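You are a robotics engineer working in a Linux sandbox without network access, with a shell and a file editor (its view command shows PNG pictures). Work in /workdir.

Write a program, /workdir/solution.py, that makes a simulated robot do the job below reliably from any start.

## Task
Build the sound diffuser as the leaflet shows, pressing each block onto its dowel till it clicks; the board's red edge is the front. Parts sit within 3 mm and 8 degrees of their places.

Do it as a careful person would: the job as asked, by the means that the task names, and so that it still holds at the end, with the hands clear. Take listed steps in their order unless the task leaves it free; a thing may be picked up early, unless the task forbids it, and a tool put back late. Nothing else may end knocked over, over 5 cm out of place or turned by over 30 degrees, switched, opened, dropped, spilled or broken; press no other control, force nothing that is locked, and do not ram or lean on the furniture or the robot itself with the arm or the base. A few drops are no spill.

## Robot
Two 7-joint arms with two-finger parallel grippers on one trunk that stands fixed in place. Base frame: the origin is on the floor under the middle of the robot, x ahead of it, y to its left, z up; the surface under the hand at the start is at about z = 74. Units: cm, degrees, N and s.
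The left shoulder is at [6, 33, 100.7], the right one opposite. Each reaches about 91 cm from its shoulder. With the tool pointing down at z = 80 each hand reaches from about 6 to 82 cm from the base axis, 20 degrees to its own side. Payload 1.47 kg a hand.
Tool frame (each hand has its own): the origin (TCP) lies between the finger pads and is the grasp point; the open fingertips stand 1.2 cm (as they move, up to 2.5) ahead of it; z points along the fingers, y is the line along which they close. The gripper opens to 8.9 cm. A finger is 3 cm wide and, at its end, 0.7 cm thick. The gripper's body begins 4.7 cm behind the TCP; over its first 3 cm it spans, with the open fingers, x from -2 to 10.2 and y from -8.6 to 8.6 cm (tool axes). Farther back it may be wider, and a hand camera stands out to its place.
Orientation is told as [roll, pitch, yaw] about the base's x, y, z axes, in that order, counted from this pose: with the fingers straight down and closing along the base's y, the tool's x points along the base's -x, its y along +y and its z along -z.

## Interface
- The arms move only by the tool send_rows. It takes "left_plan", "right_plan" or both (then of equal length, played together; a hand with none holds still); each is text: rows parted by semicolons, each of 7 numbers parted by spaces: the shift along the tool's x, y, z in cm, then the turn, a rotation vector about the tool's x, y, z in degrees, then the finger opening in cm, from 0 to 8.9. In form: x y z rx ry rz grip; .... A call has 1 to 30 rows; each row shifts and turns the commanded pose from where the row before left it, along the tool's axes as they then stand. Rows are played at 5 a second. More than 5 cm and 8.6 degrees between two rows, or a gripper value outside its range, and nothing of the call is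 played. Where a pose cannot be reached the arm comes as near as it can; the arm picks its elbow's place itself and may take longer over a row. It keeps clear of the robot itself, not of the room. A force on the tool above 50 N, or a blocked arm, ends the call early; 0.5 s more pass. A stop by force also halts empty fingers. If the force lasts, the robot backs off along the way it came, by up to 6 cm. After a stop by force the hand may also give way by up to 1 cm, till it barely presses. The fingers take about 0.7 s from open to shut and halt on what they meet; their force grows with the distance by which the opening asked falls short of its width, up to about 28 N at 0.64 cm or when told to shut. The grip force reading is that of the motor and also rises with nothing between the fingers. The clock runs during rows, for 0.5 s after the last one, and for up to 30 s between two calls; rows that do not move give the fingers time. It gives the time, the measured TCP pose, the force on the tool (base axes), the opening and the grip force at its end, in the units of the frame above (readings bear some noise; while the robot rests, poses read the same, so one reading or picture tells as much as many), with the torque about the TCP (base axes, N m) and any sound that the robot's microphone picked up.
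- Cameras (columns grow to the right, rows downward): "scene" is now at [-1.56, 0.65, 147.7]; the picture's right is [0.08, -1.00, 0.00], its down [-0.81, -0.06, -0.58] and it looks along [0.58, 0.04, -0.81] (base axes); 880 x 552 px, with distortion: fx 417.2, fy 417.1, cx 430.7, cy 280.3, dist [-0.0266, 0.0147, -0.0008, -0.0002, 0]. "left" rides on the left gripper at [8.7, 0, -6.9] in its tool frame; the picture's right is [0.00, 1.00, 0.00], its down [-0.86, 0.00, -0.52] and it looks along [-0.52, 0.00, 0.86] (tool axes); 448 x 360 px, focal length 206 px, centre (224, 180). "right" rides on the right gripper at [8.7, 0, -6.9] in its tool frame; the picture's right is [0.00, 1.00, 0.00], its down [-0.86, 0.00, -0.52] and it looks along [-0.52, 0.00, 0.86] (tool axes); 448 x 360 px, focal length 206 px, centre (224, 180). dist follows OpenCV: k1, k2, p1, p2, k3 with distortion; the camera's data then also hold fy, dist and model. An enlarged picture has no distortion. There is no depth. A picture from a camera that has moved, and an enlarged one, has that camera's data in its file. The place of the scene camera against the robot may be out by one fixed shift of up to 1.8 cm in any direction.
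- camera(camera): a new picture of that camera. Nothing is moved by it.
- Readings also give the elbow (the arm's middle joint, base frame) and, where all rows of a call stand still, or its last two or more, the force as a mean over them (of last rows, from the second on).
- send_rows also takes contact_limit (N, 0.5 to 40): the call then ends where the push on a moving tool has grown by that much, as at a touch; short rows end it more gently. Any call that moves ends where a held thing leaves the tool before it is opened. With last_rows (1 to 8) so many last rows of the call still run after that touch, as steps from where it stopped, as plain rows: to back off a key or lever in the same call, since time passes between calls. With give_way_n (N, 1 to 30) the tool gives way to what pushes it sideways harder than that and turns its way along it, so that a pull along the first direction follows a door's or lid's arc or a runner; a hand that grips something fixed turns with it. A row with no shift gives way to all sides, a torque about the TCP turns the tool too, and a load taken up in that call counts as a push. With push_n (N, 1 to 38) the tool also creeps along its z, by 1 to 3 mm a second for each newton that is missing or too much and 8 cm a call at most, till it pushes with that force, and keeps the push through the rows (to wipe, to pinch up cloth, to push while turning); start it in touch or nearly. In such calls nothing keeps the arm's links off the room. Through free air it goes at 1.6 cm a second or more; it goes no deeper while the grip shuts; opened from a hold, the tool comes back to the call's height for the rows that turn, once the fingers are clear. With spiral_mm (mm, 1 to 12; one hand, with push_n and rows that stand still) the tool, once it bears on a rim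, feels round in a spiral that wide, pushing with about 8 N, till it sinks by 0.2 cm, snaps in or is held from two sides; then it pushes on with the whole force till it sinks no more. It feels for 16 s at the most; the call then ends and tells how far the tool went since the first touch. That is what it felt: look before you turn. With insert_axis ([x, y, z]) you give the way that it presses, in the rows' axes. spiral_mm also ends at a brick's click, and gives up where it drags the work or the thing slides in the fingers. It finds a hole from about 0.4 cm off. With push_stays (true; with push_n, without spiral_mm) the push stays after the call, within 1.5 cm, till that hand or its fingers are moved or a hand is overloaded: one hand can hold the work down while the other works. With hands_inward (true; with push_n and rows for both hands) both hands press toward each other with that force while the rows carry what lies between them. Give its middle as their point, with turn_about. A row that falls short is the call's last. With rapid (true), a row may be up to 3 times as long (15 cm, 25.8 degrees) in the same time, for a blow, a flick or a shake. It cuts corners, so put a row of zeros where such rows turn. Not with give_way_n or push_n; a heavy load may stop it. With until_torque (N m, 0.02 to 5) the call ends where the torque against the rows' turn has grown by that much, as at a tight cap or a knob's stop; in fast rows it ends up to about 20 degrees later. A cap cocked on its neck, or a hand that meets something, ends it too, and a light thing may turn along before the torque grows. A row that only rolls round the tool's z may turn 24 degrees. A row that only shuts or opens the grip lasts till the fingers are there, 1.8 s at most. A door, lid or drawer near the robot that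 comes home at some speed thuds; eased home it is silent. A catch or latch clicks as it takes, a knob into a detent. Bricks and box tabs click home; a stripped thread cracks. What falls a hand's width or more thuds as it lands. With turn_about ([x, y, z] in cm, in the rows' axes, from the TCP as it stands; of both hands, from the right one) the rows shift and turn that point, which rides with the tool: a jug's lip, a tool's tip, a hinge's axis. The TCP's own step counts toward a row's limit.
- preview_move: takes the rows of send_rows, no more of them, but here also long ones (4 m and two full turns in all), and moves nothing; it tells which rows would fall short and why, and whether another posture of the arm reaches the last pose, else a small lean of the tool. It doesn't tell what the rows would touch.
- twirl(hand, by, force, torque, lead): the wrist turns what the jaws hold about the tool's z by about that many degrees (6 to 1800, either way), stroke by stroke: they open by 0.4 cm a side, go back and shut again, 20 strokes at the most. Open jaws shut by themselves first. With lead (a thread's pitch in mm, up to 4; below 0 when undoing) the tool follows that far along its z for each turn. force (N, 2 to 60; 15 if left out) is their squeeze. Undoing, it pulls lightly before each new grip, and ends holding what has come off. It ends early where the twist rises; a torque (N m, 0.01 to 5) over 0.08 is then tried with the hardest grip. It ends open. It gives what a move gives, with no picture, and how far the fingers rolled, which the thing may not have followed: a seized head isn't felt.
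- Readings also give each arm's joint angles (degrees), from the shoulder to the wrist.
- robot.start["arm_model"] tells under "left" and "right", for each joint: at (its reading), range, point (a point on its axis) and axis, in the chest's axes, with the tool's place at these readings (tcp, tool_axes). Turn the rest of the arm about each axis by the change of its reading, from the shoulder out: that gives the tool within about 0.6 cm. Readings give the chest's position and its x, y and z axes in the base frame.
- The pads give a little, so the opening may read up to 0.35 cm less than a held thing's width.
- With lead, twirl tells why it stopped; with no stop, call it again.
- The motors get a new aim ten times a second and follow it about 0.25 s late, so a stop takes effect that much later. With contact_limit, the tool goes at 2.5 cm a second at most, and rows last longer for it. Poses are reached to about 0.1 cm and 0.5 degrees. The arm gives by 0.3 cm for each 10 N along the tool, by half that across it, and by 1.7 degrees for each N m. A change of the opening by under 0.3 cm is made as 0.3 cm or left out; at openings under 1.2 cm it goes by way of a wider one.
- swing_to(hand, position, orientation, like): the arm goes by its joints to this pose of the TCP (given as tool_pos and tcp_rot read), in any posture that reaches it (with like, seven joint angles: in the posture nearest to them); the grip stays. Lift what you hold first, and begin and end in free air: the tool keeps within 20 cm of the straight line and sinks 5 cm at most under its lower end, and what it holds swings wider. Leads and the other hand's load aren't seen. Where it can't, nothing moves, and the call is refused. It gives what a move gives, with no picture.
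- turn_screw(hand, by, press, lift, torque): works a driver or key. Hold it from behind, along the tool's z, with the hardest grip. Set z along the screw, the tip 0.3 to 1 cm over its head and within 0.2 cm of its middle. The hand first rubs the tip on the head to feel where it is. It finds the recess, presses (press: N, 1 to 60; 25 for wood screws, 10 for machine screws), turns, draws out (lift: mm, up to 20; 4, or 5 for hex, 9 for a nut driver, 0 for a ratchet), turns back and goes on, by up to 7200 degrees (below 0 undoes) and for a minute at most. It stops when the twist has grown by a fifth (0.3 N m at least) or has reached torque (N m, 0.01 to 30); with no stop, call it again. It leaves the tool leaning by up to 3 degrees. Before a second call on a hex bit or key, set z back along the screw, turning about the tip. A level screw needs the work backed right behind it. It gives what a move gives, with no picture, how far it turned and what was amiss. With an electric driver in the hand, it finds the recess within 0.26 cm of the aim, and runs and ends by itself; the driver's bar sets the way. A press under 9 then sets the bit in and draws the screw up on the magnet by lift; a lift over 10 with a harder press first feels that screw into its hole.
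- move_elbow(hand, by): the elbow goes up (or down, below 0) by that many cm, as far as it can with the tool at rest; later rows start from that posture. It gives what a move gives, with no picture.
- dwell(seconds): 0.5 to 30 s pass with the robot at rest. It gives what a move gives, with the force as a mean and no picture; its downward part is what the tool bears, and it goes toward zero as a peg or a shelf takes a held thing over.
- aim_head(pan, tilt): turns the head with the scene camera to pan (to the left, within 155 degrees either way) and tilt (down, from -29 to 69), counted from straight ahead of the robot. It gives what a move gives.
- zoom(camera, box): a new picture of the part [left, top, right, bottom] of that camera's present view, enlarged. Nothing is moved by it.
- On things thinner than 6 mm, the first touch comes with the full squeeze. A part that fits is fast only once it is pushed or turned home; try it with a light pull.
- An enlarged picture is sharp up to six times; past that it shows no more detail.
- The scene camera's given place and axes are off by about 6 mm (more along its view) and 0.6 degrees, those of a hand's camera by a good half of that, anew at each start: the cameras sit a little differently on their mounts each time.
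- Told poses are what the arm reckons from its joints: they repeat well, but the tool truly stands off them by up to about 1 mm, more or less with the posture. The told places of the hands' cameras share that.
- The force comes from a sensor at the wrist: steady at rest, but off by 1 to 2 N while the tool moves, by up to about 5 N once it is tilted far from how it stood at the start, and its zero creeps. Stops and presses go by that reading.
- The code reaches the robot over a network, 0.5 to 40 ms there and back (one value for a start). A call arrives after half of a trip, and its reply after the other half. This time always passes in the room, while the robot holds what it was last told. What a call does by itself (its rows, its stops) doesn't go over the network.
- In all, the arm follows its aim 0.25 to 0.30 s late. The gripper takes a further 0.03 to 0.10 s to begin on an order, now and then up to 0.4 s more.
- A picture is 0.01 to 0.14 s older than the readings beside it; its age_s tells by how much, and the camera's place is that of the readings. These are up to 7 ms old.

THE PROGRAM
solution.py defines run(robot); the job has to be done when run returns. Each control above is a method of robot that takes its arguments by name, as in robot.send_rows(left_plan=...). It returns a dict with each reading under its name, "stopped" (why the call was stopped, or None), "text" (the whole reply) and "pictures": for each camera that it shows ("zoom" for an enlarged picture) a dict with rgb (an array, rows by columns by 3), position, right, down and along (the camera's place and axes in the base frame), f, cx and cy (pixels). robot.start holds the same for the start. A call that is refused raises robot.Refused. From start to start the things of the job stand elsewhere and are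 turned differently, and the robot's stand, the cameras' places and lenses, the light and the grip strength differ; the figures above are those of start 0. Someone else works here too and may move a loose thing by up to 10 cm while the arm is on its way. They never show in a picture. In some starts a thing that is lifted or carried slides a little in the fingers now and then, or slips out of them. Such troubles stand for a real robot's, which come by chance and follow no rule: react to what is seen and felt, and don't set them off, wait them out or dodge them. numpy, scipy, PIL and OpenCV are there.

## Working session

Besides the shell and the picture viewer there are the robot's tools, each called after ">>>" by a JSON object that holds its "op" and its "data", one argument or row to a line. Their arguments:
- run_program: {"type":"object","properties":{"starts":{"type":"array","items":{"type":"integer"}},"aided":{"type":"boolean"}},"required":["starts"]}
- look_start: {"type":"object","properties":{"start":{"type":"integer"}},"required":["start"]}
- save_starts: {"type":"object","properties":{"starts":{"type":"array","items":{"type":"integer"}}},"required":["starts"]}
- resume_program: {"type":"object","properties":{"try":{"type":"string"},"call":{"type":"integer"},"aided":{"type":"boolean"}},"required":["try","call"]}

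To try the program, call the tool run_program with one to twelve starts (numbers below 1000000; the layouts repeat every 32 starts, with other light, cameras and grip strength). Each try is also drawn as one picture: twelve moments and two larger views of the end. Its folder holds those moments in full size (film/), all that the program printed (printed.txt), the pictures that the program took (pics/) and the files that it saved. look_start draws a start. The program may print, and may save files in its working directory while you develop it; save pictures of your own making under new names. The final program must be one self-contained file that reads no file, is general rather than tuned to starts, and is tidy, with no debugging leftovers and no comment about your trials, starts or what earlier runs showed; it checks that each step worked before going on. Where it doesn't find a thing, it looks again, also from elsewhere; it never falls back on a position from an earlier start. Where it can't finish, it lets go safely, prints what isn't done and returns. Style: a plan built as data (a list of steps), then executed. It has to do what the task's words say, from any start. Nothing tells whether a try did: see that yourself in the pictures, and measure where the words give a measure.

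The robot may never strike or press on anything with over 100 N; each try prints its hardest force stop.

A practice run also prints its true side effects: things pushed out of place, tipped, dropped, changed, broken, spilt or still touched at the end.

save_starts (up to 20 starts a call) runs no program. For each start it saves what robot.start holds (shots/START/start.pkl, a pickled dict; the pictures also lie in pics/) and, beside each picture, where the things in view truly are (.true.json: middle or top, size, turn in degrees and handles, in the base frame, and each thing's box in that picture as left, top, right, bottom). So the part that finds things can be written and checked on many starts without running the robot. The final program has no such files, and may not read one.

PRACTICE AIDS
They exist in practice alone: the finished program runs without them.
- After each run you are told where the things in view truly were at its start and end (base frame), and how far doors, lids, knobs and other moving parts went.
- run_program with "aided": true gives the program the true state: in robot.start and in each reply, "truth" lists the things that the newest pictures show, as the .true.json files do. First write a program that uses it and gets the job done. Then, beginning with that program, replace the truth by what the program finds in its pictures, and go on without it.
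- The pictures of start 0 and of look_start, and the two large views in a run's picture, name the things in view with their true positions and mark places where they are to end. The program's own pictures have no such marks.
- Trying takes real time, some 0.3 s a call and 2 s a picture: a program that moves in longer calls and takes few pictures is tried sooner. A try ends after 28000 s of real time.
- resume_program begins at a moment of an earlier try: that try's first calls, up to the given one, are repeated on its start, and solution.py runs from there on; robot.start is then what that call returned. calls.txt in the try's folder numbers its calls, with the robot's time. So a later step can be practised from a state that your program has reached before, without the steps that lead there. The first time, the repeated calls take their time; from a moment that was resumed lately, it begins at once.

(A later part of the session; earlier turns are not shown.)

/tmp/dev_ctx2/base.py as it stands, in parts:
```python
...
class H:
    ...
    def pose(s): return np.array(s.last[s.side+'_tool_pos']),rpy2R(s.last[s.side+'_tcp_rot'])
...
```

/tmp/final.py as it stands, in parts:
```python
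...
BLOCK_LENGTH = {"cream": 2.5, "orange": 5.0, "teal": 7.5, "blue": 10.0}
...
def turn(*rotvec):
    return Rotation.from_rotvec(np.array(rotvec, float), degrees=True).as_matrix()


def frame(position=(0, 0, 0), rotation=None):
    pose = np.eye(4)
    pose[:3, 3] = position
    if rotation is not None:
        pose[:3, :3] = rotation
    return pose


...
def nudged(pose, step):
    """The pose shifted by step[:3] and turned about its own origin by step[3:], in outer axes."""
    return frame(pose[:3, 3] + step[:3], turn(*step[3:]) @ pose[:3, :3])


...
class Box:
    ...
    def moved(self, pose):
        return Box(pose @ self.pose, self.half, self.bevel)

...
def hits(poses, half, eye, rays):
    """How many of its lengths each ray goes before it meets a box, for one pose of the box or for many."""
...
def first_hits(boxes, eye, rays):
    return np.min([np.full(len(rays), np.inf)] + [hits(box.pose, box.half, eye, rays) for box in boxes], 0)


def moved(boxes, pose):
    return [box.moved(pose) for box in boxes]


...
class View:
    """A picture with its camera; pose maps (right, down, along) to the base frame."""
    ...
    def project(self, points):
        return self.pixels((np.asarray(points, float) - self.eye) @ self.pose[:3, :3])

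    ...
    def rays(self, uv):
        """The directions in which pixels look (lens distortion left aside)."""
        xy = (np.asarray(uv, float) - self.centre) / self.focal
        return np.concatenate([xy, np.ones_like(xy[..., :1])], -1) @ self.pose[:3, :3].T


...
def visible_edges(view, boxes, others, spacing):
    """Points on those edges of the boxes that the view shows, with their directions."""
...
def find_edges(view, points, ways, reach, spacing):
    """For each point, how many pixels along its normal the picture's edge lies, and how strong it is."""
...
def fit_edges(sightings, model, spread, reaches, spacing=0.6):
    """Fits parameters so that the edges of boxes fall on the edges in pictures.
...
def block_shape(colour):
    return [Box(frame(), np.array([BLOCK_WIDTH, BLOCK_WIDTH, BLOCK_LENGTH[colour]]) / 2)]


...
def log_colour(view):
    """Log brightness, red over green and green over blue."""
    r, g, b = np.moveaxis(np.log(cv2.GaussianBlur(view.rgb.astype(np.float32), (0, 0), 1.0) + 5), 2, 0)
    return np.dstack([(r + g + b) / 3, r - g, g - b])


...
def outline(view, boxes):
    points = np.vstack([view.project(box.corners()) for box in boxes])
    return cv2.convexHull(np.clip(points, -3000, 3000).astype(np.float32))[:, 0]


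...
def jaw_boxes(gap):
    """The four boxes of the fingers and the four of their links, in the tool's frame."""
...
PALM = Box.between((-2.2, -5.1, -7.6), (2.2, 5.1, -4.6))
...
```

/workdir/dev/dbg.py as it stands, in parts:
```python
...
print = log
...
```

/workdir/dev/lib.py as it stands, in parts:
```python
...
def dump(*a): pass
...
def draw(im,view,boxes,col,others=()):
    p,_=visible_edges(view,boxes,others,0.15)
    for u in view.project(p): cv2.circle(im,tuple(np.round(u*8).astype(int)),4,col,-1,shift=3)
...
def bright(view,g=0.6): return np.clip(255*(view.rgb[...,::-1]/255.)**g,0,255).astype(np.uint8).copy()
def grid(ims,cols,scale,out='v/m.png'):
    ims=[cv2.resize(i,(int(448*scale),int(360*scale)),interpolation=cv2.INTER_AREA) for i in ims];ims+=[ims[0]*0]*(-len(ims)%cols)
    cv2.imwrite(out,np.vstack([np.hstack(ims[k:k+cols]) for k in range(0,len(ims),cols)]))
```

```bash
cd /workdir; cat dev/lib.py dev/dbg.py dev/build.py dev/ed.py dev/sum.py; ls runs runs/017_start6 | head -80
```

```text
import pickle,os,glob,sys,time
for f in ('head','geo','vis','kit','find','arm','room','plan','scene','act'): exec(open(f'/workdir/dev/{f}.py').read())
import zlib
np.set_printoptions(precision=2,suppress=True,linewidth=170)
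def log(*a): print(*a)
def note_reply(*a): pass
def log_scene(s): pass
def dump(*a): pass
def cams(run):
    out={}
    with open(f'runs/{run}/cams.pkl','rb') as f:
        while 1:
            try: c=pickle.load(f)
            except EOFError: return out
            out[c[0]]=c
def picfiles(run): return sorted(glob.glob(f'runs/{run}/pics/*.png'))
def state(run,call):
    k=max(int(f.split('ck')[-1][:-4]) for f in glob.glob(f'runs/{run}/ck*.bin') if int(f.split('ck')[-1][:-4])<=call)
    return pickle.loads(zlib.decompress(open(f'runs/{run}/ck{k}.bin','rb').read()))
def draw(im,view,boxes,col,others=()):
    p,_=visible_edges(view,boxes,others,0.15)
    for u in view.project(p): cv2.circle(im,tuple(np.round(u*8).astype(int)),4,col,-1,shift=3)
def pics(run):
    """call -> (picture dict, reply, camera name, file)"""
    C=cams(run);F=[f for f in picfiles(run) if not f.split('/')[-1].startswith('000')];F.sort(key=lambda f:int(f.split('/')[-1].split('_')[0]))
    class L(dict):
        def __missing__(s,k):
            f=F[list(C).index(k)];c=C[k];return dict(c[3],rgb=cv2.imread(f)[...,::-1].copy()),c[4],c[2],f
    return L()
class FakeRobot:
    def __init__(s,n): s.start=pickle.load(open(f'shots/{n%32}/start.pkl','rb'))
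def hand_view(run,call,P=None,gap=4.0):
    p,r,name,f=(P or pics(run))[call];st=state(run,call);arm=Arm(FakeRobot(int(run.split('start')[1])),name);arm.pose=View(p).told@inverse(arm.mount);arm.gap=gap
    arm.fix,arm.grey=st['cams'][1 if name=='left' else 2]
    return arm,View(p,arm.fix,arm.blockers()),st
def dumps(run,kind):
    out=[]
    with open(f'runs/{run}/dump.pkl','rb') as f:
        while 1:
            try: c=pickle.load(f)
            except EOFError: return out
            if c[0]==kind: out.append(c[1:])
def hold_cases(pattern):
    for run in sorted(glob.glob('runs/'+pattern)):
        run=run[5:];P=pics(run)
        for call,colour,name,pose,gap,exp,held,best in dumps(run,'hold'):
            yield run,call,colour,pose,gap,exp,held,(lambda run=run,call=call,P=P,gap=gap:hand_view(run,call,P,gap))
def bright(view,g=0.6): return np.clip(255*(view.rgb[...,::-1]/255.)**g,0,255).astype(np.uint8).copy()
def grid(ims,cols,scale,out='v/m.png'):
    ims=[cv2.resize(i,(int(448*scale),int(360*scale)),interpolation=cv2.INTER_AREA) for i in ims];ims+=[ims[0]*0]*(-len(ims)%cols)
    cv2.imwrite(out,np.vstack([np.hstack(ims[k:k+cols]) for k in range(0,len(ims),cols)]))
import base64, pickle, time, zlib
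np.set_printoptions(precision=2, suppress=True, linewidth=170)
DBG = dict(t=0.0, calls=0, t0=time.time(), lines=[], pics=0)
LIMIT = 99
STATE = None


def log(*a):
    DBG["lines"].append("%6.1f #%d " % (DBG["t"], DBG["calls"]) + " ".join(str(x) for x in a))
    with open("log.txt", "a") as f:
        f.write(DBG["lines"][-1] + "\n")


say = print
print = log


def note_reply(arm, reply):
    DBG["t"] = reply["time"]
    extra = [l for l in reply["text"].splitlines() if l.startswith("heard") or "leave" in l or "left the" in l]
    if extra or (reply["stopped"] and "force on the tool changed" not in reply["stopped"]):
        log("   !!", extra, reply["stopped"])


def tilt_of(p):
    return np.degrees(np.arccos(min(1, -p[2, 2]))) * np.sign(p[2, 0] + 1e-6)


def log_move(m):
    log("MOVE %s %s %s from %s to %s tilt %.0f/%.0f cost %.1f open %.1f cert %s" % (m.arm.name, m.block.colour, "insert" if m.cell else "stand" if m.goal[2, 2] > .9 else "lay",
        m.block.centre, m.goal[:3, 3], tilt_of(m.block.pose @ m.approach), tilt_of(m.goal @ m.hold), m.cost, m.opening, m.block.certainty))


def log_scene(s):
    log("  survey", {c[0]: sum(b.colour == c for b in s.blocks) for c in BLOCK_LENGTH}, "missing", [c for c in BLOCK_LENGTH if s.missing(c)])


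class Done(BaseException):
    pass


def state_of(s):
    return dict(board=s.board, leaflet=(s.leaflet.pose, s.leaflet.half), pattern=s.pattern, placed=dict(s.placed), top=s.top.astype(np.float16),
                blocks=[(b.colour, b.pose, b.certainty, b.failures, b.examined) for b in s.blocks], calls=DBG["calls"],
                cams=[(c.fix, c.grey) for c in [s.head] + s.arms], clutter=s.clutter.astype(np.float16))


def checkpoint(s):
    log("checkpoint", len(s.placed))
    with open("ck%d.bin" % DBG["calls"], "wb") as f:
        f.write(zlib.compress(pickle.dumps(state_of(s))))
    if len(s.placed) >= LIMIT:
        raise Done


class Spy:
    def __init__(self, robot):
        self.robot, self.start, self.Refused = robot, robot.start, robot.Refused

    def __getattr__(self, name):
        def call(**k):
            DBG["calls"] += 1
            r = getattr(self.robot, name)(**k)
            for n, p in (r.get("pictures") or {}).items():
                with open("cams.pkl", "ab") as f:
                    pickle.dump((DBG["calls"], n, k.get("camera"), {a: b for a, b in p.items() if a != "rgb"}, {a: b for a, b in r.items() if a not in ("pictures", "text")}), f)
            return r
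        return call


def restore(s):
    if STATE:
        d = pickle.loads(zlib.decompress(base64.b64decode(STATE)))
        s.board, s.leaflet, s.pattern, s.placed, s.top = d["board"], Box(*d["leaflet"]), d["pattern"], d["placed"], d["top"].astype(np.float32)
        s.blocks = [Block(*b) for b in d["blocks"]]
        s.clutter = d["clutter"].astype(np.float32)
        s.fixtures = np.maximum(leaflet_heights(s.leaflet), wall_heights(s.top))
        for c, (fix, grey) in zip([s.head] + s.arms, d["cams"]):
            c.fix, c.grey = fix, grey
        DBG["calls"] = d["calls"]


def dump(kind, *a):
    with open("dump.pkl", "ab") as f:
        pickle.dump((kind, DBG["calls"]) + a, f)


def log_error(e):
    DBG["troubles"] = DBG.get("troubles", 0) + 1
    if not isinstance(e, Trouble):
        import traceback
        log("BUG", traceback.format_exc())
        say("BUG", repr(e)[:200])


def finish(s):
    say("placed", len(s.placed), "troubles", DBG.get("troubles", 0), "sim %.0f real %.0f" % (DBG["t"], time.time() - DBG["t0"]))


"""build.py [final] [limit=N] [state=path] [out=path] [exp=file]"""
import sys,base64,re
opt=dict(a.split('=') if '=' in a else (a,1) for a in sys.argv[1:])
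parts=['head','geo','vis','kit','find','arm','room','plan','scene','act']
txt={p:open(f'/workdir/dev/{p}.py').read() for p in parts}
if 'final' in opt:
    s=''.join(txt.values())
    s='\n'.join(l for l in s.split('\n') if not l.endswith('#D')).replace('#F ','')
else:
    d=open('/workdir/dev/dbg.py').read().replace('LIMIT = 99','LIMIT = %s'%opt.get('limit',99))
    if 'state' in opt: d=d.replace('STATE = None','STATE = %r'%base64.b64encode(open(opt['state'],'rb').read()).decode())
    s=txt['head']+d+''.join(txt[p] for p in parts[1:])
    if 'exp' in opt: s+='\n\n'+open(opt['exp']).read()
    s+='''

real_run = run


def run(robot):
    if STATE:
        globals()["preparation"] = lambda scene: []
        pics = {n: robot.camera(camera=n)["pictures"][n] for n in ("scene", "left", "right")}
        robot.start["pictures"] = pics
    try:
        real_run(Spy(robot))
    except Done:
        say("limit reached", DBG["t"], time.time() - DBG["t0"])
'''
open(opt.get('out','/workdir/solution.py'),'w').write(s)
compile(s,'solution.py','exec')
D='/workdir/dev/'
def sub(path, old, new, cnt=1):
    s=open(D+path).read()
    assert s.count(old)>=1,(path,old)
    open(D+path,'w').write(s.replace(old,new,cnt))
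def between(path, a, b, new):
    """replace from the start of a up to (not including) b"""
    s=open(D+path).read()
    i=s.index(a); j=s.index(b,i+1) if b else len(s)
    open(D+path,'w').write(s[:i]+new+s[j:])
import sys,re,numpy as np
def nums(s): return [float(x) for x in re.findall(r'-?\d+\.?\d*',s)]
for run in sys.argv[1:]:
    print('##',run);cur=None
    for l in open(f'runs/{run}/log.txt'):
        b=l[7:].split(' ',1)[1].strip();call=l[7:].split(' ')[0]
        if b.startswith('MOVE'):
            if cur:print(cur)
            w=b.split();cur=f"{call} {w[1][0]} {w[2][0]} {w[3][:3]} {b.split('tilt ')[1].split()[0]}:"
        elif cur is None: continue
        elif b.startswith('sight hold'):
            n=nums(b);cur+=f" H{n[0]:.1f}({n[2]:.2f},{n[4]:.2f},{n[6]:.1f})"
        elif b.startswith('sight board'): cur+=f" B{nums(b)[0]:.1f}"
        elif b.startswith('lowered'): n=nums(b);cur+=f" L{n[2]:.2f}/{n[3]}"
        elif b.startswith('coax'): cur+=" c"
        elif b.startswith('set down'): cur+=f" D{nums(b)[2]:.2f}"
        elif b.startswith('push') and b.endswith('clicks 1'): cur+=f" P{nums(b)[0]:.0f}"
        elif b.startswith('!!') and 'snap' not in b: cur+=' '+b[:90]
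        elif b.startswith('Trouble'): cur+=' T:'+b.split("': ")[-1][:45]
    print(cur)
runs:
003_start0
004_start0
005_start0
005_start1
005_start10
005_start11
005_start2
005_start3
005_start4
005_start5
005_start6
005_start7
005_start8
005_start9
006_start0
007_start0
008_start0
009_start0
010_start0
011_start0
012_start0
013_start0
013_start26
013_start31
013_start8
014_start31
015_start31
016_start26
017_start1
017_start11
017_start16
017_start2
017_start20
017_start21
017_start25
017_start26
017_start29
017_start3
017_start31
017_start6

runs/017_start6:
calls.txt
cams.pkl
ck109.bin
ck129.bin
ck147.bin
ck165.bin
ck212.bin
ck61.bin
ck89.bin
dump.pkl
film
film.png
log.txt
pics
printed.txt
solution.py
```

```bash
cd /workdir; cat > dev/h1.py <<'EOF'
exec(open('dev/lib.py').read())
H=pickle.load(open('v/holds.pkl','rb'))
def mk(h):
    bl=moved([Box(b.pose,b.half+0.12) for b in jaw_boxes(h['gap']+0.3)+[PALM]],h['pose'])
    return View(h['pic'],h['fix'],bl)
if __name__=='__main__':
    print(len(H),H[0].keys(),H[0]['pic']['rgb'].shape)
    for h in H:
        d=h['held'][:3,3]-h['exp'][:3,3];r=Rotation.from_matrix(h['held'][:3,:3]@h['exp'][:3,:3].T).as_rotvec(degrees=True)
        g=-h['pose'][2,:3]
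        if np.linalg.norm(d)>0.45 or abs(r[1])>3.5: print(h['run'][9:],h['call'],h['colour'],'g',g,'d',d,'along g %.2f'%(d@g),'rot %.1f'%r[1])
EOF
python dev/h1.py
```

```text
557 dict_keys(['run', 'call', 'colour', 'pose', 'gap', 'exp', 'held', 'pic', 'fix', 'grey']) (360, 448, 3)
11 97 cream g [-0.41 -0.    0.91] d [ 0.18  0.01 -0.1 ] along g -0.16 rot -14.6
11 181 cream g [-0.41  0.    0.91] d [ 0.2   0.   -0.11] along g -0.18 rot -14.5
11 358 cream g [-0.21 -0.    0.98] d [-0.47 -0.07  0.27] along g 0.36 rot -0.8
11 399 cream g [-0. -0.  1.] d [-0.19  0.01  0.79] along g 0.79 rot 0.4
11 798 teal g [-0.87 -0.    0.5 ] d [-0.52  0.02  0.5 ] along g 0.70 rot -0.0
11 1077 blue g [-0.41  0.    0.91] d [-0.08 -0.07  0.45] along g 0.44 rot 0.5
11 1142 blue g [-0.41 -0.    0.91] d [-0.6  -0.08  1.11] along g 1.26 rot 0.3
11 1197 blue g [-0.71  0.    0.71] d [ 0.19  0.04 -0.75] along g -0.67 rot -2.0
11 1204 blue g [-0.73 -0.    0.68] d [-0.38 -0.02  0.93] along g 0.91 rot 2.1
11 1323 blue g [0.71 0.   0.71] d [-1.   -0.    1.07] along g 0.04 rot -0.5
16 1013 blue g [0.71 0.   0.7 ] d [ 1.45 -0.01  2.09] along g 2.50 rot 1.2
16 1094 blue g [ 0. -0.  1.] d [-0.22  0.05  0.48] along g 0.48 rot -0.3
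2 364 orange g [-0.41 -0.    0.91] d [-0.41 -0.08  1.04] along g 1.12 rot 1.4
2 426 orange g [ 0. -0.  1.] d [0.82 0.01 1.06] along g 1.06 rot 12.4
2 429 orange g [ 0. -0.  1.] d [-0.9  -0.04  1.7 ] along g 1.70 rot 10.6
2 971 teal g [ 0.71 -0.    0.71] d [-0.32 -0.08  0.33] along g 0.00 rot 0.5
2 1029 blue g [ 0.71 -0.    0.71] d [-0.06  0.07  0.64] along g 0.41 rot -0.4
2 1210 blue g [0.5  0.   0.86] d [-0.09  0.07  0.8 ] along g 0.64 rot 0.3
2 1296 blue g [ 0.01 -0.    1.  ] d [ 0.07 -0.02  1.78] along g 1.78 rot 0.5
2 1355 blue g [ 0.5  -0.    0.87] d [-0.07  0.02  0.84] along g 0.69 rot 0.2
20 314 cream g [-0.  0.  1.] d [ 0.16 -0.01 -0.55] along g -0.55 rot 0.1
20 407 cream g [0. 0. 1.] d [ 0.13 -0.02 -0.53] along g -0.53 rot -0.0
20 471 cream g [-0. -0.  1.] d [ 0.07 -0.   -0.5 ] along g -0.50 rot 0.1
25 362 orange g [-0.4  -0.    0.91] d [-0.31  0.07  0.57] along g 0.65 rot 2.6
25 402 orange g [-0.97  0.    0.26] d [-0.42  0.05  0.34] along g 0.50 rot 1.2
26 139 cream g [-0.57 -0.    0.82] d [-0.48  0.01  0.26] along g 0.49 rot -1.2
26 315 orange g [-0.57  0.    0.82] d [-0.42 -0.04  0.16] along g 0.37 rot -2.2
26 831 teal g [0.21 0.   0.98] d [-0.29 -0.07  0.34] along g 0.27 rot 0.0
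26 1149 blue g [-0.5  -0.    0.86] d [-0.2   0.03  0.5 ] along g 0.53 rot 2.1
29 919 blue g [ 0.87 -0.    0.5 ] d [-0.33 -0.05  0.54] along g -0.02 rot 1.1
29 1089 blue g [ 0.71 -0.    0.71] d [ 0.05 -0.08  0.82] along g 0.62 rot -0.6
31 182 cream g [ 0.21 -0.    0.98] d [-0.07  0.05  0.46] along g 0.43 rot -0.8
31 261 cream g [0. 0. 1.] d [-0.04 -0.03  0.72] along g 0.72 rot 0.1
31 477 orange g [-0.71 -0.    0.71] d [-0.59  0.04  0.34] along g 0.66 rot -1.8
31 593 orange g [-0. -0.  1.] d [-0.09  0.04  0.45] along g 0.45 rot -0.0
31 661 teal g [-0.41  0.    0.91] d [-0.59 -0.05  1.79] along g 1.88 rot -0.9
31 1060 blue g [-0.71 -0.    0.71] d [ 0.74 -0.03 -0.85] along g -1.12 rot 0.7
31 1067 blue g [-0.7  -0.    0.71] d [-0.9   0.04  0.9 ] along g 1.27 rot -0.1
31 1153 blue g [-0.21 -0.    0.98] d [-0.31  0.11  1.77] along g 1.80 rot -0.0
31 1209 blue g [-0.71  0.    0.71] d [-0.28  0.01 -1.02] along g -0.53 rot -12.6
31 1287 blue g [-0.71  0.    0.71] d [-1.14  0.04 -0.28] along g 0.61 rot -11.1
6 198 cream g [-0.58 -0.    0.81] d [-0.52 -0.01  0.27] along g 0.52 rot -0.9
6 243 cream g [-0.59 -0.    0.81] d [-0.59  0.03  0.1 ] along g 0.43 rot -14.3
```

```bash
cd /workdir; cat > dev/h2.py <<'EOF'
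exec(open('dev/h1.py').read().split("if __name__")[0])
def loose_mask(view,grey,colour):
    light,u,v=np.moveaxis(log_colour(view)-grey,2,0)
    return {'cream':(u>-0.04)&(u<0.24)&(v>0.13)&(v<0.62),'orange':(u>0.6)&(v>0.3*u),'teal':(u<-0.3)&(v>0.4*u),'blue':(v<-0.2)&(u<0.05)&(v<=0.4*u)}[colour]
sel=[('11',97),('11',181),('11',1197),('31',1060),('31',1209),('31',1287),('6',243),('2',426),('2',429),('16',1013),('11',1323),('31',661)]
ims=[]
for h in H:
    if (h['run'][9:],h['call']) in sel:
        v=mk(h);im=bright(v)
        draw(im,v,moved(block_shape(h['colour']),h['pose']@h['exp']),(0,255,0))
        draw(im,v,moved(block_shape(h['colour']),h['pose']@h['held']),(0,0,255))
        cv2.putText(im,f"{h['run'][9:]} {h['call']}",(5,25),0,0.9,(255,255,255),2)
        ims.append(im)
grid(ims,4,1.0)
EOF
python dev/h2.py
```

```text
(no output)
```

View /workdir/v/m.png

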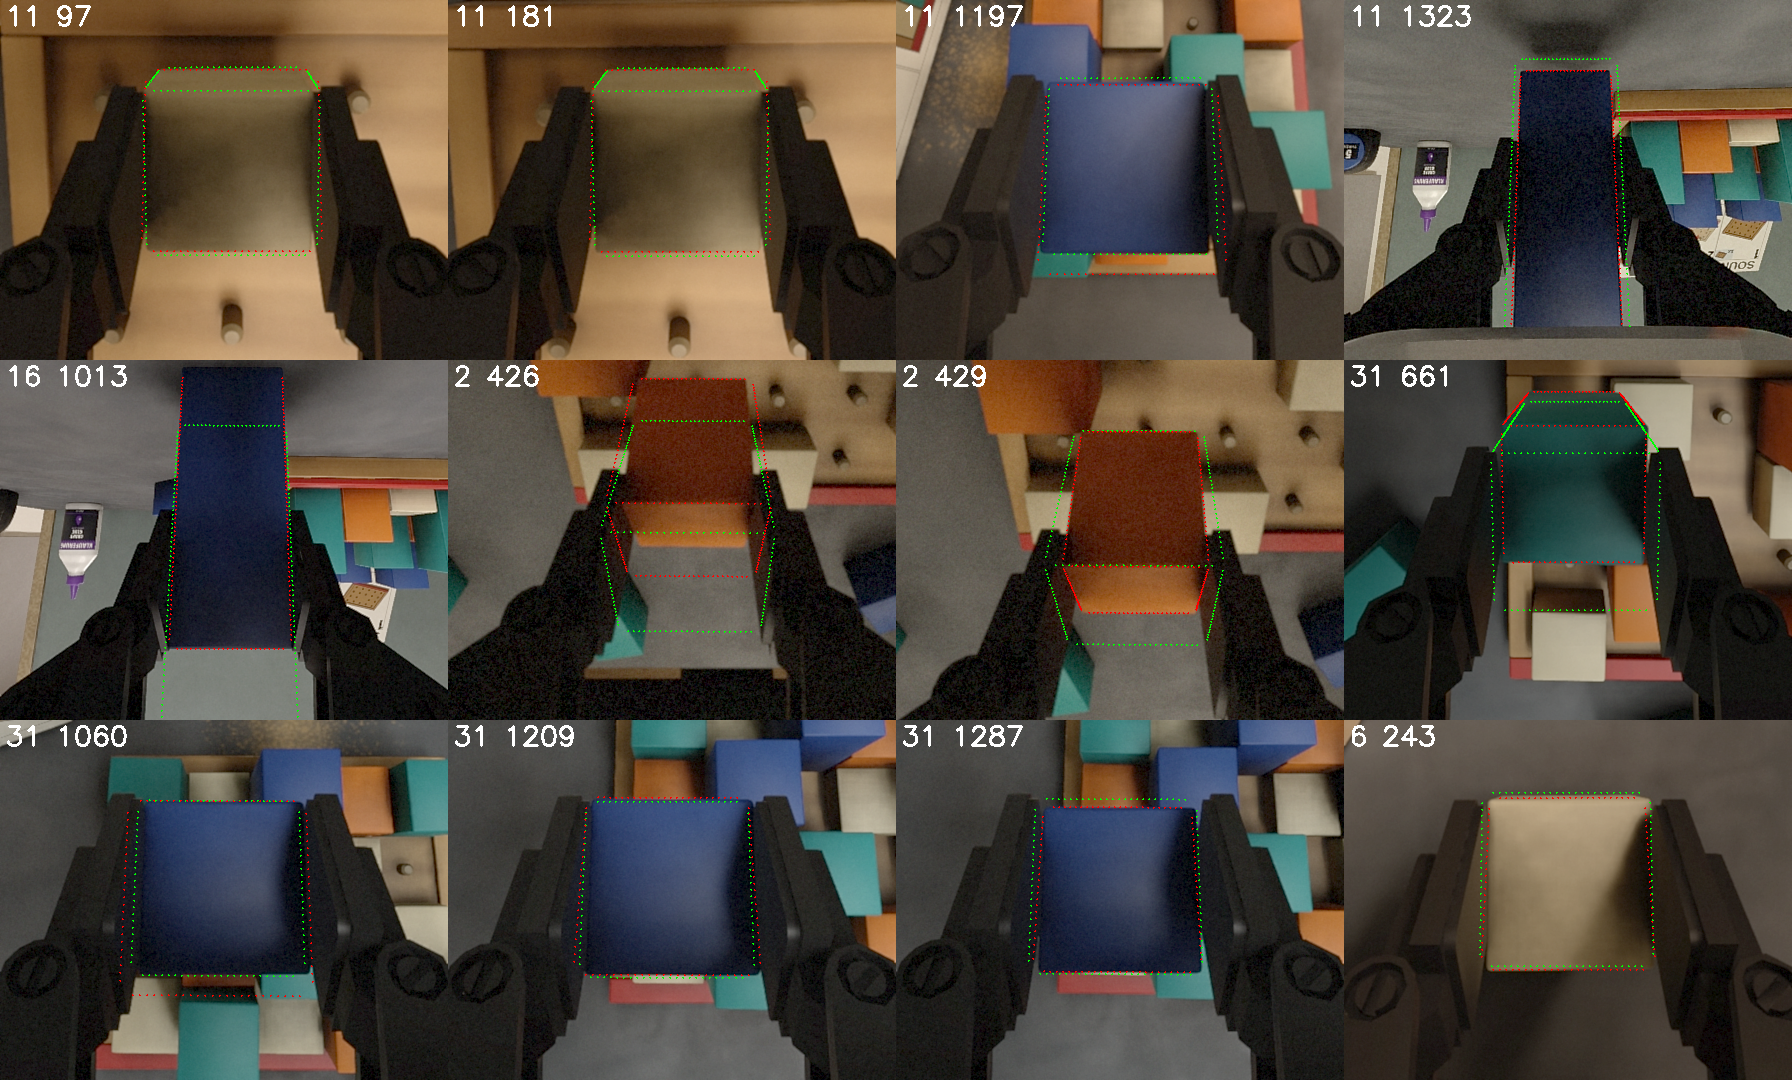

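```bash
cd /workdir; cat > dev/h3.py <<'EOF'
exec(open('dev/h2.py').read().split("sel=[")[0])
part=int(sys.argv[1]);out={}
t=time.time()
for k,h in enumerate(H):
    if k%2!=part: continue
    v=mk(h);colour=h['colour'];exp=h['exp'];pose=h['pose'];g=-pose[2,:3]
    mask=loose_mask(v,h['grey'],colour)
    uv=np.array(list(itertools.product(range(3,448,5),range(3,360,5))));rays=v.rays(uv)
    free=first_hits(v.blockers,v.eye,rays)
    painted=mask[uv[:,1],uv[:,0]];half=block_shape(colour)[0].half
    res=[]
    starts=[(0,0,0,0.4)]+[(d*np.sin(a),d*np.cos(a),0,0.5) for a in np.radians([-60,-30,0,30,60]) for d in (0.7,1.4,2.1,2.8)]+[(0,d,a,0.6) for a in (-24,-12,12,24) for d in (0,1,2)]
    for ax,al,an,reach in starts:
        pivot=np.array([0,0,1.2]);R=turn(0,an,0)
        start=frame(pivot-R@pivot+(ax,0,al),R)@exp
        x,share,count=fit_edges([(v,block_shape(colour),())],lambda x:[(v.pose,pose@nudged(start,x))],(0.3,0.1,0.3,0.5,2.5 if an==0 else 4,0.5),(reach,0.3,0.2,0.12,0.1),0.35)
        f=nudged(start,x)
        inner=hits(pose@f,half-0.1,v.eye,rays)<free
        ring=(hits(pose@f,half+0.7,v.eye,rays)<np.inf)&(hits(pose@f,half+0.1,v.eye,rays)==np.inf)&(free==np.inf)
        res.append(((ax,al,an),f,share,count,painted[inner].mean() if inner.any() else 0,painted[ring].mean() if ring.any() else 0,inner.sum(),ring.sum()))
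    out[k]=res
pickle.dump(out,open(f'v/hyp{part}.pkl','wb'));print(time.time()-t)
EOF
export OMP_NUM_THREADS=1 OPENBLAS_NUM_THREADS=1; python dev/h3.py 0 & python dev/h3.py 1; wait
```

```text
87.23701357841492
87.29860997200012
```

```bash
cd /workdir; cat > dev/h4.py <<'EOF'
exec(open('dev/h2.py').read().split("sel=[")[0])
R={**pickle.load(open('v/hyp0.pkl','rb')),**pickle.load(open('v/hyp1.pkl','rb'))}
def diff(f,exp):
    return f[:3,3]-exp[:3,3],Rotation.from_matrix(f[:3,:3]@exp[:3,:3].T).as_rotvec(degrees=True)[1]
base=np.array([R[k][0][2:6] for k in range(len(H))])
for c in BLOCK_LENGTH:
    m=np.array([h['colour']==c for h in H]);print(c,[np.percentile(base[m][:,j],[1,5,25,50,95]) for j in (0,2,3)])
def rate(h,r):
    _,f,share,count,inner,ring,ni,nr=r
    d,a=diff(f,h['exp']);g=-h['pose'][2,:3]
    return share+1.0*inner-0.5*ring-0.05*np.linalg.norm(d)-0.012*abs(a)-0.3*max(0,-d[2]-0.2)
for k,h in enumerate(H):
    rs=R[k];b=max(rs,key=lambda r:rate(h,r));
    d0,a0=diff(rs[0][1],h['exp']);d,a=diff(b[1],h['exp']);do,ao=diff(h['held'],h['exp'])
    if np.linalg.norm(d-d0)>0.25 or abs(a-a0)>2.5 or np.linalg.norm(do-d0)>0.3 or abs(ao-a0)>3:
        print(f"{h['run'][9:]:>2} {h['call']:4} {h['colour'][0]} g{-h['pose'][2,0]:5.2f} | old {do[0]:5.2f} {do[2]:5.2f} {ao:5.1f} | still {d0[0]:5.2f} {d0[2]:5.2f} {a0:5.1f} s{rs[0][2]:.2f} i{rs[0][4]:.2f} r{rs[0][5]:.2f} | best {d[0]:5.2f} {d[2]:5.2f} {a:5.1f} s{b[2]:.2f} i{b[4]:.2f} r{b[5]:.2f} gain {rate(h,b)-rate(h,rs[0]):.2f}")
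EOF
python dev/h4.py
```

```text
cream [array([0.56, 0.69, 0.81, 0.89, 1.  ]), array([0.8 , 0.87, 0.94, 0.97, 1.  ]), array([0.  , 0.01, 0.04, 0.16, 0.46])]
orange [array([0.6 , 0.72, 0.91, 0.97, 1.  ]), array([0.44, 0.67, 0.84, 0.89, 0.99]), array([0.  , 0.  , 0.  , 0.  , 0.08])]
teal [array([0.45, 0.77, 0.88, 0.95, 1.  ]), array([0.72, 0.88, 0.98, 0.99, 1.  ]), array([0.  , 0.  , 0.  , 0.  , 0.15])]
blue [array([0.43, 0.58, 0.82, 0.95, 1.  ]), array([0.74, 0.87, 0.96, 0.99, 1.  ]), array([0.  , 0.  , 0.  , 0.01, 0.18])]
11   97 c g-0.41 | old  0.18 -0.10 -14.6 | still -0.09  0.12  -0.4 s0.61 i0.98 r0.40 | best -0.32  0.34   0.3 s0.82 i0.99 r0.41 gain 0.19
11  181 c g-0.41 | old  0.20 -0.11 -14.5 | still -0.05  0.10  -0.2 s0.60 i0.99 r0.43 | best -0.34  0.35   0.3 s0.82 i0.99 r0.45 gain 0.20
11  358 c g-0.21 | old -0.47  0.27  -0.8 | still -0.13 -0.01   1.1 s0.68 i0.94 r0.08 | best -0.49  0.31  -0.6 s0.98 i0.96 r0.05 gain 0.32
11  399 c g-0.00 | old -0.19  0.79   0.4 | still  0.15  0.13  -0.3 s0.50 i0.92 r0.08 | best -0.14  0.75   0.4 s0.81 i0.98 r0.09 gain 0.33
11  439 c g-0.41 | old -0.19  0.18  -0.3 | still -0.14  0.13  -0.2 s0.89 i0.99 r0.00 | best -0.32  0.33  -0.3 s0.90 i1.00 r0.00 gain 0.01
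11  521 o g-0.87 | old  0.02  0.19   0.9 | still  0.05  0.14   0.8 s0.75 i0.70 r0.00 | best -0.11  0.41   1.0 s0.88 i0.69 r0.00 gain 0.12
11  679 o g 0.50 | old -0.03  0.12  -1.2 | still -0.02  0.12  -0.7 s0.85 i0.19 r0.00 | best -0.50  0.45  -0.2 s0.91 i0.20 r0.00 gain 0.05
11  765 t g-0.57 | old -0.06  0.15   0.7 | still -0.05  0.11   0.4 s0.78 i0.98 r0.00 | best -0.50  0.38  -0.6 s0.90 i0.99 r0.00 gain 0.12
11  798 t g-0.87 | old -0.52  0.50  -0.0 | still  0.03  0.09   0.1 s0.26 i0.92 r0.00 | best -0.58  0.59   0.4 s1.00 i1.00 r0.00 gain 0.78
11  934 t g 0.00 | old -0.10  0.21  -0.2 | still -0.07  0.18  -0.3 s0.77 i0.99 r0.00 | best -0.27  0.39   0.7 s0.91 i0.99 r0.00 gain 0.13
11 1077 b g-0.41 | old -0.08  0.45   0.5 | still  0.04  0.06   0.5 s0.57 i0.89 r0.00 | best -0.27  0.80   0.8 s1.00 i0.98 r0.00 gain 0.48
11 1142 b g-0.41 | old -0.60  1.11   0.3 | still -0.00 -0.07   1.5 s0.63 i0.82 r0.00 | best -0.62  1.13   0.3 s0.91 i1.00 r0.00 gain 0.41
11 1197 b g-0.71 | old  0.19 -0.75  -2.0 | still  0.01  0.01  -0.1 s0.55 i0.99 r0.16 | best -0.39  0.39   0.9 s1.00 i1.00 r0.17 gain 0.42
11 1204 b g-0.73 | old -0.38  0.93   2.1 | still  0.05  0.05  -0.4 s0.40 i0.90 r0.00 | best -0.48  0.77  -0.1 s0.97 i1.00 r0.00 gain 0.63
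11 1323 b g 0.71 | old -1.00  1.07  -0.5 | still  0.10  0.04  -0.0 s0.47 i0.88 r0.01 | best -1.03  1.16  -0.1 s0.95 i0.99 r0.00 gain 0.53
16  109 c g-0.41 | old -0.31  0.24  -0.2 | still -0.20  0.13  -0.3 s0.69 i0.99 r0.47 | best -0.43  0.35   0.3 s0.94 i1.00 r0.49 gain 0.22
16 1013 b g 0.71 | old  1.45  2.09   1.2 | still -0.10  0.11  -0.4 s0.62 i0.72 r0.30 | best  1.41  2.10   0.3 s0.97 i1.00 r0.04 gain 0.64
 2   98 c g-0.21 | old -0.29  0.25   0.6 | still -0.20  0.10   0.1 s0.69 i1.00 r0.43 | best -0.39  0.37   0.2 s0.94 i1.00 r0.38 gain 0.25
 2  138 c g-0.21 | old -0.23  0.26   0.2 | still -0.16  0.16   0.1 s0.74 i0.99 r0.52 | best -0.34  0.37   0.1 s0.87 i0.99 r0.53 gain 0.11
 2  223 c g-0.00 | old -0.18  0.20   1.4 | still -0.15  0.17   0.8 s0.79 i0.96 r0.12 | best -0.34  0.36  -0.0 s0.92 i0.96 r0.13 gain 0.12
 2  311 o g-0.21 | old -0.22  0.17  -0.9 | still -0.18  0.13  -0.7 s0.84 i0.94 r0.02 | best -0.37  0.36  -0.2 s0.93 i0.94 r0.03 gain 0.09
 2  364 o g-0.41 | old -0.41  1.04   1.4 | still -0.05  0.14  -0.8 s0.67 i0.67 r0.07 | best -0.66  1.25   0.8 s0.87 i0.80 r0.04 gain 0.28
 2  369 o g-0.39 | old -0.16  0.16   0.9 | still -0.09  0.09   0.3 s0.83 i0.81 r0.01 | best -0.33  0.37   1.1 s0.96 i0.82 r0.02 gain 0.12
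 2  426 o g 0.00 | old  0.82  1.06  12.4 | still -0.17 -0.16   0.9 s0.70 i0.43 r0.25 | best  0.20  2.81   0.7 s0.74 i0.92 r0.06 gain 0.49
 2  429 o g 0.00 | old -0.90  1.70  10.6 | still -0.00 -0.03  -0.2 s0.63 i0.72 r0.11 | best -0.88  1.86   0.3 s0.78 i0.95 r0.09 gain 0.28
 2  619 t g-0.58 | old -0.17  0.06   1.0 | still -0.04 -0.06   0.0 s0.72 i0.93 r0.00 | best -0.57  0.27   0.0 s0.90 i0.98 r0.00 gain 0.19
 2  624 t g-0.56 | old -0.02  0.02   0.1 | still -0.02  0.02   0.1 s0.78 i0.92 r0.00 | best -0.44  0.36   0.5 s0.90 i0.94 r0.00 gain 0.11
 2  991 t g-0.00 | old -0.28  0.21   0.2 | still -0.25  0.16   0.0 s0.78 i1.00 r0.10 | best -0.40  0.44   0.5 s0.94 i1.00 r0.11 gain 0.15
 2 1029 b g 0.71 | old -0.06  0.64  -0.4 | still -0.24 -0.06   0.1 s0.69 i0.92 r0.13 | best -0.65  0.85  -0.6 s0.88 i0.95 r0.15 gain 0.15
 2 1210 b g 0.50 | old -0.09  0.80   0.3 | still -0.15 -0.09  -0.5 s0.72 i0.78 r0.01 | best -0.69  1.00   0.6 s0.78 i0.84 r0.03 gain 0.06
 2 1291 b g-0.00 | old  0.04  0.06   0.3 | still  0.04  0.03   0.1 s0.78 i0.73 r0.24 | best  0.12  1.75   0.4 s0.88 i0.98 r0.21 gain 0.29
 2 1296 b g 0.01 | old  0.07  1.78   0.5 | still  0.04  0.00   0.3 s0.74 i0.74 r0.21 | best  0.11  1.71   0.3 s0.87 i0.98 r0.18 gain 0.29
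 2 1355 b g 0.50 | old -0.07  0.84   0.2 | still -0.00  0.06   0.0 s0.66 i0.80 r0.04 | best -0.20  0.62  -0.1 s0.84 i0.82 r0.05 gain 0.18
20  238 c g-0.00 | old -0.16  0.10   0.6 | still -0.14  0.08   0.5 s0.94 i0.87 r0.22 | best -0.29  0.29   0.5 s0.95 i0.87 r0.22 gain 0.00
20  441 c g-0.00 | old -0.20  0.09   0.4 | still -0.18  0.06   0.4 s0.98 i0.95 r0.28 | best -0.33  0.28   0.4 s0.98 i0.96 r0.28 gain 0.00
21  223 c g-0.00 | old -0.02 -0.27  -3.2 | still -0.04  0.04  -0.1 s1.00 i0.82 r0.16 | best -0.04  0.04  -0.1 s1.00 i0.82 r0.16 gain 0.00
25  134 c g-0.21 | old -0.18  0.15   0.8 | still -0.12  0.09   0.1 s0.79 i0.99 r0.56 | best -0.41  0.36   0.2 s0.85 i1.00 r0.58 gain 0.05
25  362 o g-0.40 | old -0.31  0.57   2.6 | still  0.05  0.18   0.2 s0.59 i0.84 r0.00 | best -0.31  0.52   1.8 s0.99 i0.87 r0.00 gain 0.38
25  473 o g 0.50 | old  0.13  0.04   0.1 | still  0.13  0.04   0.0 s0.87 i0.89 r0.00 | best  0.01  0.27   0.7 s0.93 i0.93 r0.00 gain 0.09
26  103 c g-0.57 | old -0.00  0.02  -0.3 | still  0.00  0.01  -0.1 s0.85 i0.88 r0.19 | best -0.47  0.34  -0.2 s1.00 i0.89 r0.20 gain 0.13
26  139 c g-0.57 | old -0.48  0.26  -1.2 | still -0.07 -0.02   0.1 s0.80 i0.88 r0.32 | best -0.49  0.29  -0.3 s1.00 i0.89 r0.34 gain 0.18
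26  144 c g-0.59 | old  0.15 -0.09  -0.8 | still  0.03 -0.01  -0.1 s0.75 i0.91 r0.21 | best -0.04 -0.16 -12.7 s0.93 i0.91 r0.19 gain 0.03
26  173 c g-0.21 | old -0.22  0.21   1.1 | still -0.18  0.18   0.4 s0.92 i1.00 r0.02 | best -0.40  0.37   0.1 s0.94 i1.00 r0.02 gain 0.01
26  315 o g-0.57 | old -0.42  0.16  -2.2 | still  0.00 -0.04  -0.1 s0.80 i0.72 r0.01 | best  0.00 -0.04  -0.1 s0.80 i0.72 r0.01 gain 0.00
26  368 o g-0.71 | old -0.07  0.21  -0.2 | still -0.01  0.13  -0.2 s0.82 i0.89 r0.00 | best -0.33  0.48   0.2 s1.00 i0.92 r0.00 gain 0.18
26  373 o g-0.71 | old -0.11  0.10   0.1 | still -0.09  0.08   0.0 s0.78 i0.91 r0.00 | best -0.26  0.38   1.0 s0.90 i0.93 r0.00 gain 0.12
26  567 t g-0.57 | old -0.13  0.10   0.6 | still -0.11  0.08   0.5 s0.78 i0.95 r0.00 | best -0.51  0.31  -0.3 s0.90 i0.97 r0.00 gain 0.13
26  971 b g 0.71 | old -0.15  0.15  -1.0 | still -0.12  0.08  -0.5 s0.82 i0.97 r0.01 | best -0.28  0.42   0.5 s0.89 i0.97 r0.00 gain 0.06
26 1050 b g-0.71 | old -0.16  0.22  -0.3 | still -0.09  0.15  -0.2 s0.78 i1.00 r0.16 | best -0.30  0.44   0.4 s1.00 i1.00 r0.14 gain 0.22
26 1149 b g-0.50 | old -0.20  0.50   2.1 | still -0.09  0.06  -0.3 s0.72 i0.91 r0.00 | best -0.32  0.43  -0.5 s0.91 i0.93 r0.00 gain 0.18
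26 1168 b g 0.71 | old -0.28  0.14  -1.2 | still -0.20 -0.04  -0.2 s0.62 i0.96 r0.01 | best -0.38  0.46   0.4 s0.90 i0.98 r0.01 gain 0.29
26 1187 b g-0.71 | old -0.14  0.23  -0.4 | still -0.06  0.16  -0.3 s0.80 i1.00 r0.15 | best -0.30  0.46   0.4 s1.00 i1.00 r0.14 gain 0.19
29 1089 b g 0.71 | old  0.05  0.82  -0.6 | still -0.21 -0.07   0.3 s0.58 i0.99 r0.01 | best -0.42  0.37  -0.4 s0.96 i1.00 r0.00 gain 0.38
 3   95 c g-0.21 | old -0.24  0.24  -0.1 | still -0.16  0.13  -0.0 s0.79 i1.00 r0.28 | best -0.34  0.36   0.1 s0.85 i1.00 r0.27 gain 0.05
 3  222 c g-0.00 | old -0.20  0.22   1.3 | still -0.16  0.17   0.8 s0.87 i1.00 r0.01 | best -0.35  0.37   0.1 s0.97 i1.00 r0.01 gain 0.09
 3  319 o g-0.41 | old -0.09  0.21  -0.2 | still -0.05  0.16  -0.3 s0.83 i0.89 r0.03 | best -0.27  0.45   0.2 s0.89 i0.89 r0.03 gain 0.05
31  139 c g-0.41 | old -0.06  0.20  -0.4 | still -0.04  0.19  -0.3 s0.98 i0.99 r0.29 | best -0.23  0.39  -0.2 s1.00 i0.99 r0.27 gain 0.02
31  182 c g 0.21 | old -0.07  0.46  -0.8 | still  0.12  0.22   0.2 s0.79 i0.98 r0.02 | best -0.06  0.47  -0.2 s0.98 i0.99 r0.01 gain 0.19
31  261 c g 0.00 | old -0.04  0.72   0.1 | still -0.03 -0.08  -0.0 s0.45 i0.89 r0.15 | best -0.06  0.73   0.1 s0.90 i0.99 r0.07 gain 0.55
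31  477 o g-0.71 | old -0.59  0.34  -1.8 | still -0.00  0.04  -0.0 s0.50 i0.96 r0.14 | best -0.55  0.39  -0.2 s0.97 i0.98 r0.11 gain 0.48
31  593 o g-0.00 | old -0.09  0.45  -0.0 | still  0.01  0.31  -0.2 s0.70 i0.95 r0.01 | best -0.19  0.56   0.1 s0.97 i0.97 r0.01 gain 0.27
31  661 t g-0.41 | old -0.59  1.79  -0.9 | still  0.10 -0.05   0.6 s0.38 i0.69 r0.02 | best -0.64  1.87  -0.6 s0.93 i0.97 r0.00 gain 0.75
31  715 t g-0.21 | old  0.06  0.32   1.1 | still  0.11  0.26   0.6 s0.73 i0.99 r0.00 | best -0.11  0.48   2.3 s0.94 i0.99 r0.00 gain 0.19
31 1060 b g-0.71 | old  0.74 -0.85   0.7 | still -0.04  0.05   0.0 s0.60 i0.99 r0.15 | best -0.04  0.05   0.0 s0.60 i0.99 r0.15 gain 0.00
31 1067 b g-0.70 | old -0.90  0.90  -0.1 | still -0.07 -0.05   0.5 s0.37 i0.87 r0.00 | best -1.01  0.86  -1.4 s1.00 i0.97 r0.00 gain 0.66
31 1153 b g-0.21 | old -0.31  1.77  -0.0 | still  0.10  0.03  -0.5 s0.60 i0.84 r0.19 | best -0.41  1.90   0.5 s0.93 i0.99 r0.19 gain 0.39
31 1204 b g-0.71 | old -0.03  0.07  -0.2 | still -0.01  0.07  -0.2 s0.57 i0.99 r0.15 | best -0.24  0.59   1.5 s0.65 i1.00 r0.17 gain 0.02
31 1209 b g-0.71 | old -0.28 -1.02 -12.6 | still  0.03  0.03  -0.2 s0.55 i0.99 r0.15 | best  0.03  0.03  -0.2 s0.55 i0.99 r0.15 gain 0.00
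31 1214 b g-0.85 | old -0.10  0.01   0.1 | still -0.08 -0.00   0.1 s0.75 i0.96 r0.03 | best -0.42  0.41   1.3 s0.85 i0.98 r0.04 gain 0.07
31 1287 b g-0.71 | old -1.14 -0.28 -11.1 | still  0.01  0.03  -0.1 s0.57 i0.94 r0.15 | best -0.63  0.43  -0.2 s0.94 i0.99 r0.14 gain 0.38
 6  193 c g-0.57 | old  0.09 -0.03  -0.5 | still  0.04  0.06  -0.1 s0.60 i0.94 r0.20 | best -0.52  0.33  -0.3 s0.85 i0.95 r0.27 gain 0.20
 6  198 c g-0.58 | old -0.52  0.27  -0.9 | still  0.01  0.03  -0.1 s0.72 i0.96 r0.09 | best -0.36  0.48  -0.4 s0.75 i0.97 r0.08 gain 0.01
 6  236 c g-0.58 | old  0.07 -0.04  -0.4 | still  0.06 -0.03  -0.2 s0.80 i0.96 r0.08 | best -0.47  0.33  -0.3 s0.93 i0.96 r0.09 gain 0.10
 6  239 c g-0.58 | old -0.00  0.00  -0.1 | still  0.00 -0.00  -0.0 s0.80 i0.95 r0.20 | best -0.47  0.31  -0.4 s1.00 i0.96 r0.21 gain 0.17
 6  243 c g-0.59 | old -0.59  0.10 -14.3 | still -0.04 -0.06  -0.0 s0.78 i0.96 r0.01 | best -0.04 -0.06  -0.0 s0.78 i0.96 r0.01 gain 0.00
```

```bash
cd /workdir; cat > dev/h5.py <<'EOF'
exec(open('dev/h2.py').read().split("sel=[")[0])
R={**pickle.load(open('v/hyp0.pkl','rb')),**pickle.load(open('v/hyp1.pkl','rb'))}
from collections import defaultdict
S=defaultdict(list)
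for k,h in enumerate(H):
    if h['run'][9:] in('20','6','2','31','11'): continue
    if np.linalg.norm(h['held'][:3,3]-h['exp'][:3,3])>0.4: continue
    v=mk(h);P=h['pose']@h['exp'];b=moved(block_shape(h['colour']),P)
    pts,ways=visible_edges(v,b,(),0.35)
    uv,n,off,st,sc=find_edges(v,pts,ways,0.3,0.35)
    c=v.project(P[:3,3]);out=np.sign(((uv-c)*n).sum(1))
    side=np.abs(ways@h['pose'][:3,1])<0.5
    sil=np.array([abs(cv2.pointPolygonTest(outline(v,b),tuple(map(float,u)),True))<0.12*s for u,s in zip(uv,sc)])
    ok=st>0.07
    o=off*out/sc
    for name,m in (('side',side&ok),('far',~side&ok&sil&(uv[:,1]<c[1])),('near',~side&ok&sil&(uv[:,1]>=c[1]))):
        if m.sum()>3: S[h['colour'],name].append(np.median(o[m]) if name!='side' else (np.median(o[m&(uv[:,0]<c[0])])+np.median(o[m&(uv[:,0]>c[0])]))/2)
    m=~side&ok&~sil
    if m.sum()>3: S[h['colour'],'inner(down+)'].append(np.median((off*np.sign(n[:,1])/sc)[m]))
for k in sorted(S): print(k,len(S[k]),np.round(np.nanpercentile(S[k],[10,25,50,75,90]),3).tolist())
EOF
python dev/h5.py 2>/dev/null
```

```text
('blue', 'far') 69 [-0.117, -0.064, -0.009, 0.019, 0.043]
('blue', 'inner(down+)') 52 [-0.091, -0.037, 0.019, 0.057, 0.123]
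('blue', 'near') 59 [-0.146, -0.072, -0.031, -0.004, 0.005]
('blue', 'side') 73 [-0.076, -0.054, -0.029, -0.011, 0.001]
('cream', 'far') 72 [-0.059, -0.018, 0.003, 0.027, 0.076]
('cream', 'inner(down+)') 66 [-0.06, -0.022, 0.004, 0.044, 0.074]
('cream', 'near') 73 [-0.143, -0.069, -0.017, 0.002, 0.033]
('cream', 'side') 74 [-0.072, -0.043, -0.024, -0.014, -0.008]
('orange', 'far') 63 [-0.126, -0.044, 0.003, 0.042, 0.076]
('orange', 'inner(down+)') 55 [-0.109, -0.06, 0.015, 0.058, 0.074]
('orange', 'near') 62 [-0.181, -0.13, -0.03, 0.01, 0.043]
('orange', 'side') 67 [-0.064, -0.04, -0.02, -0.008, -0.001]
('teal', 'far') 70 [-0.11, -0.05, -0.006, 0.019, 0.04]
('teal', 'inner(down+)') 59 [-0.123, -0.049, -0.01, 0.023, 0.057]
('teal', 'near') 65 [-0.142, -0.099, -0.025, 0.007, 0.035]
('teal', 'side') 74 [-0.077, -0.054, -0.032, -0.012, -0.002]
```

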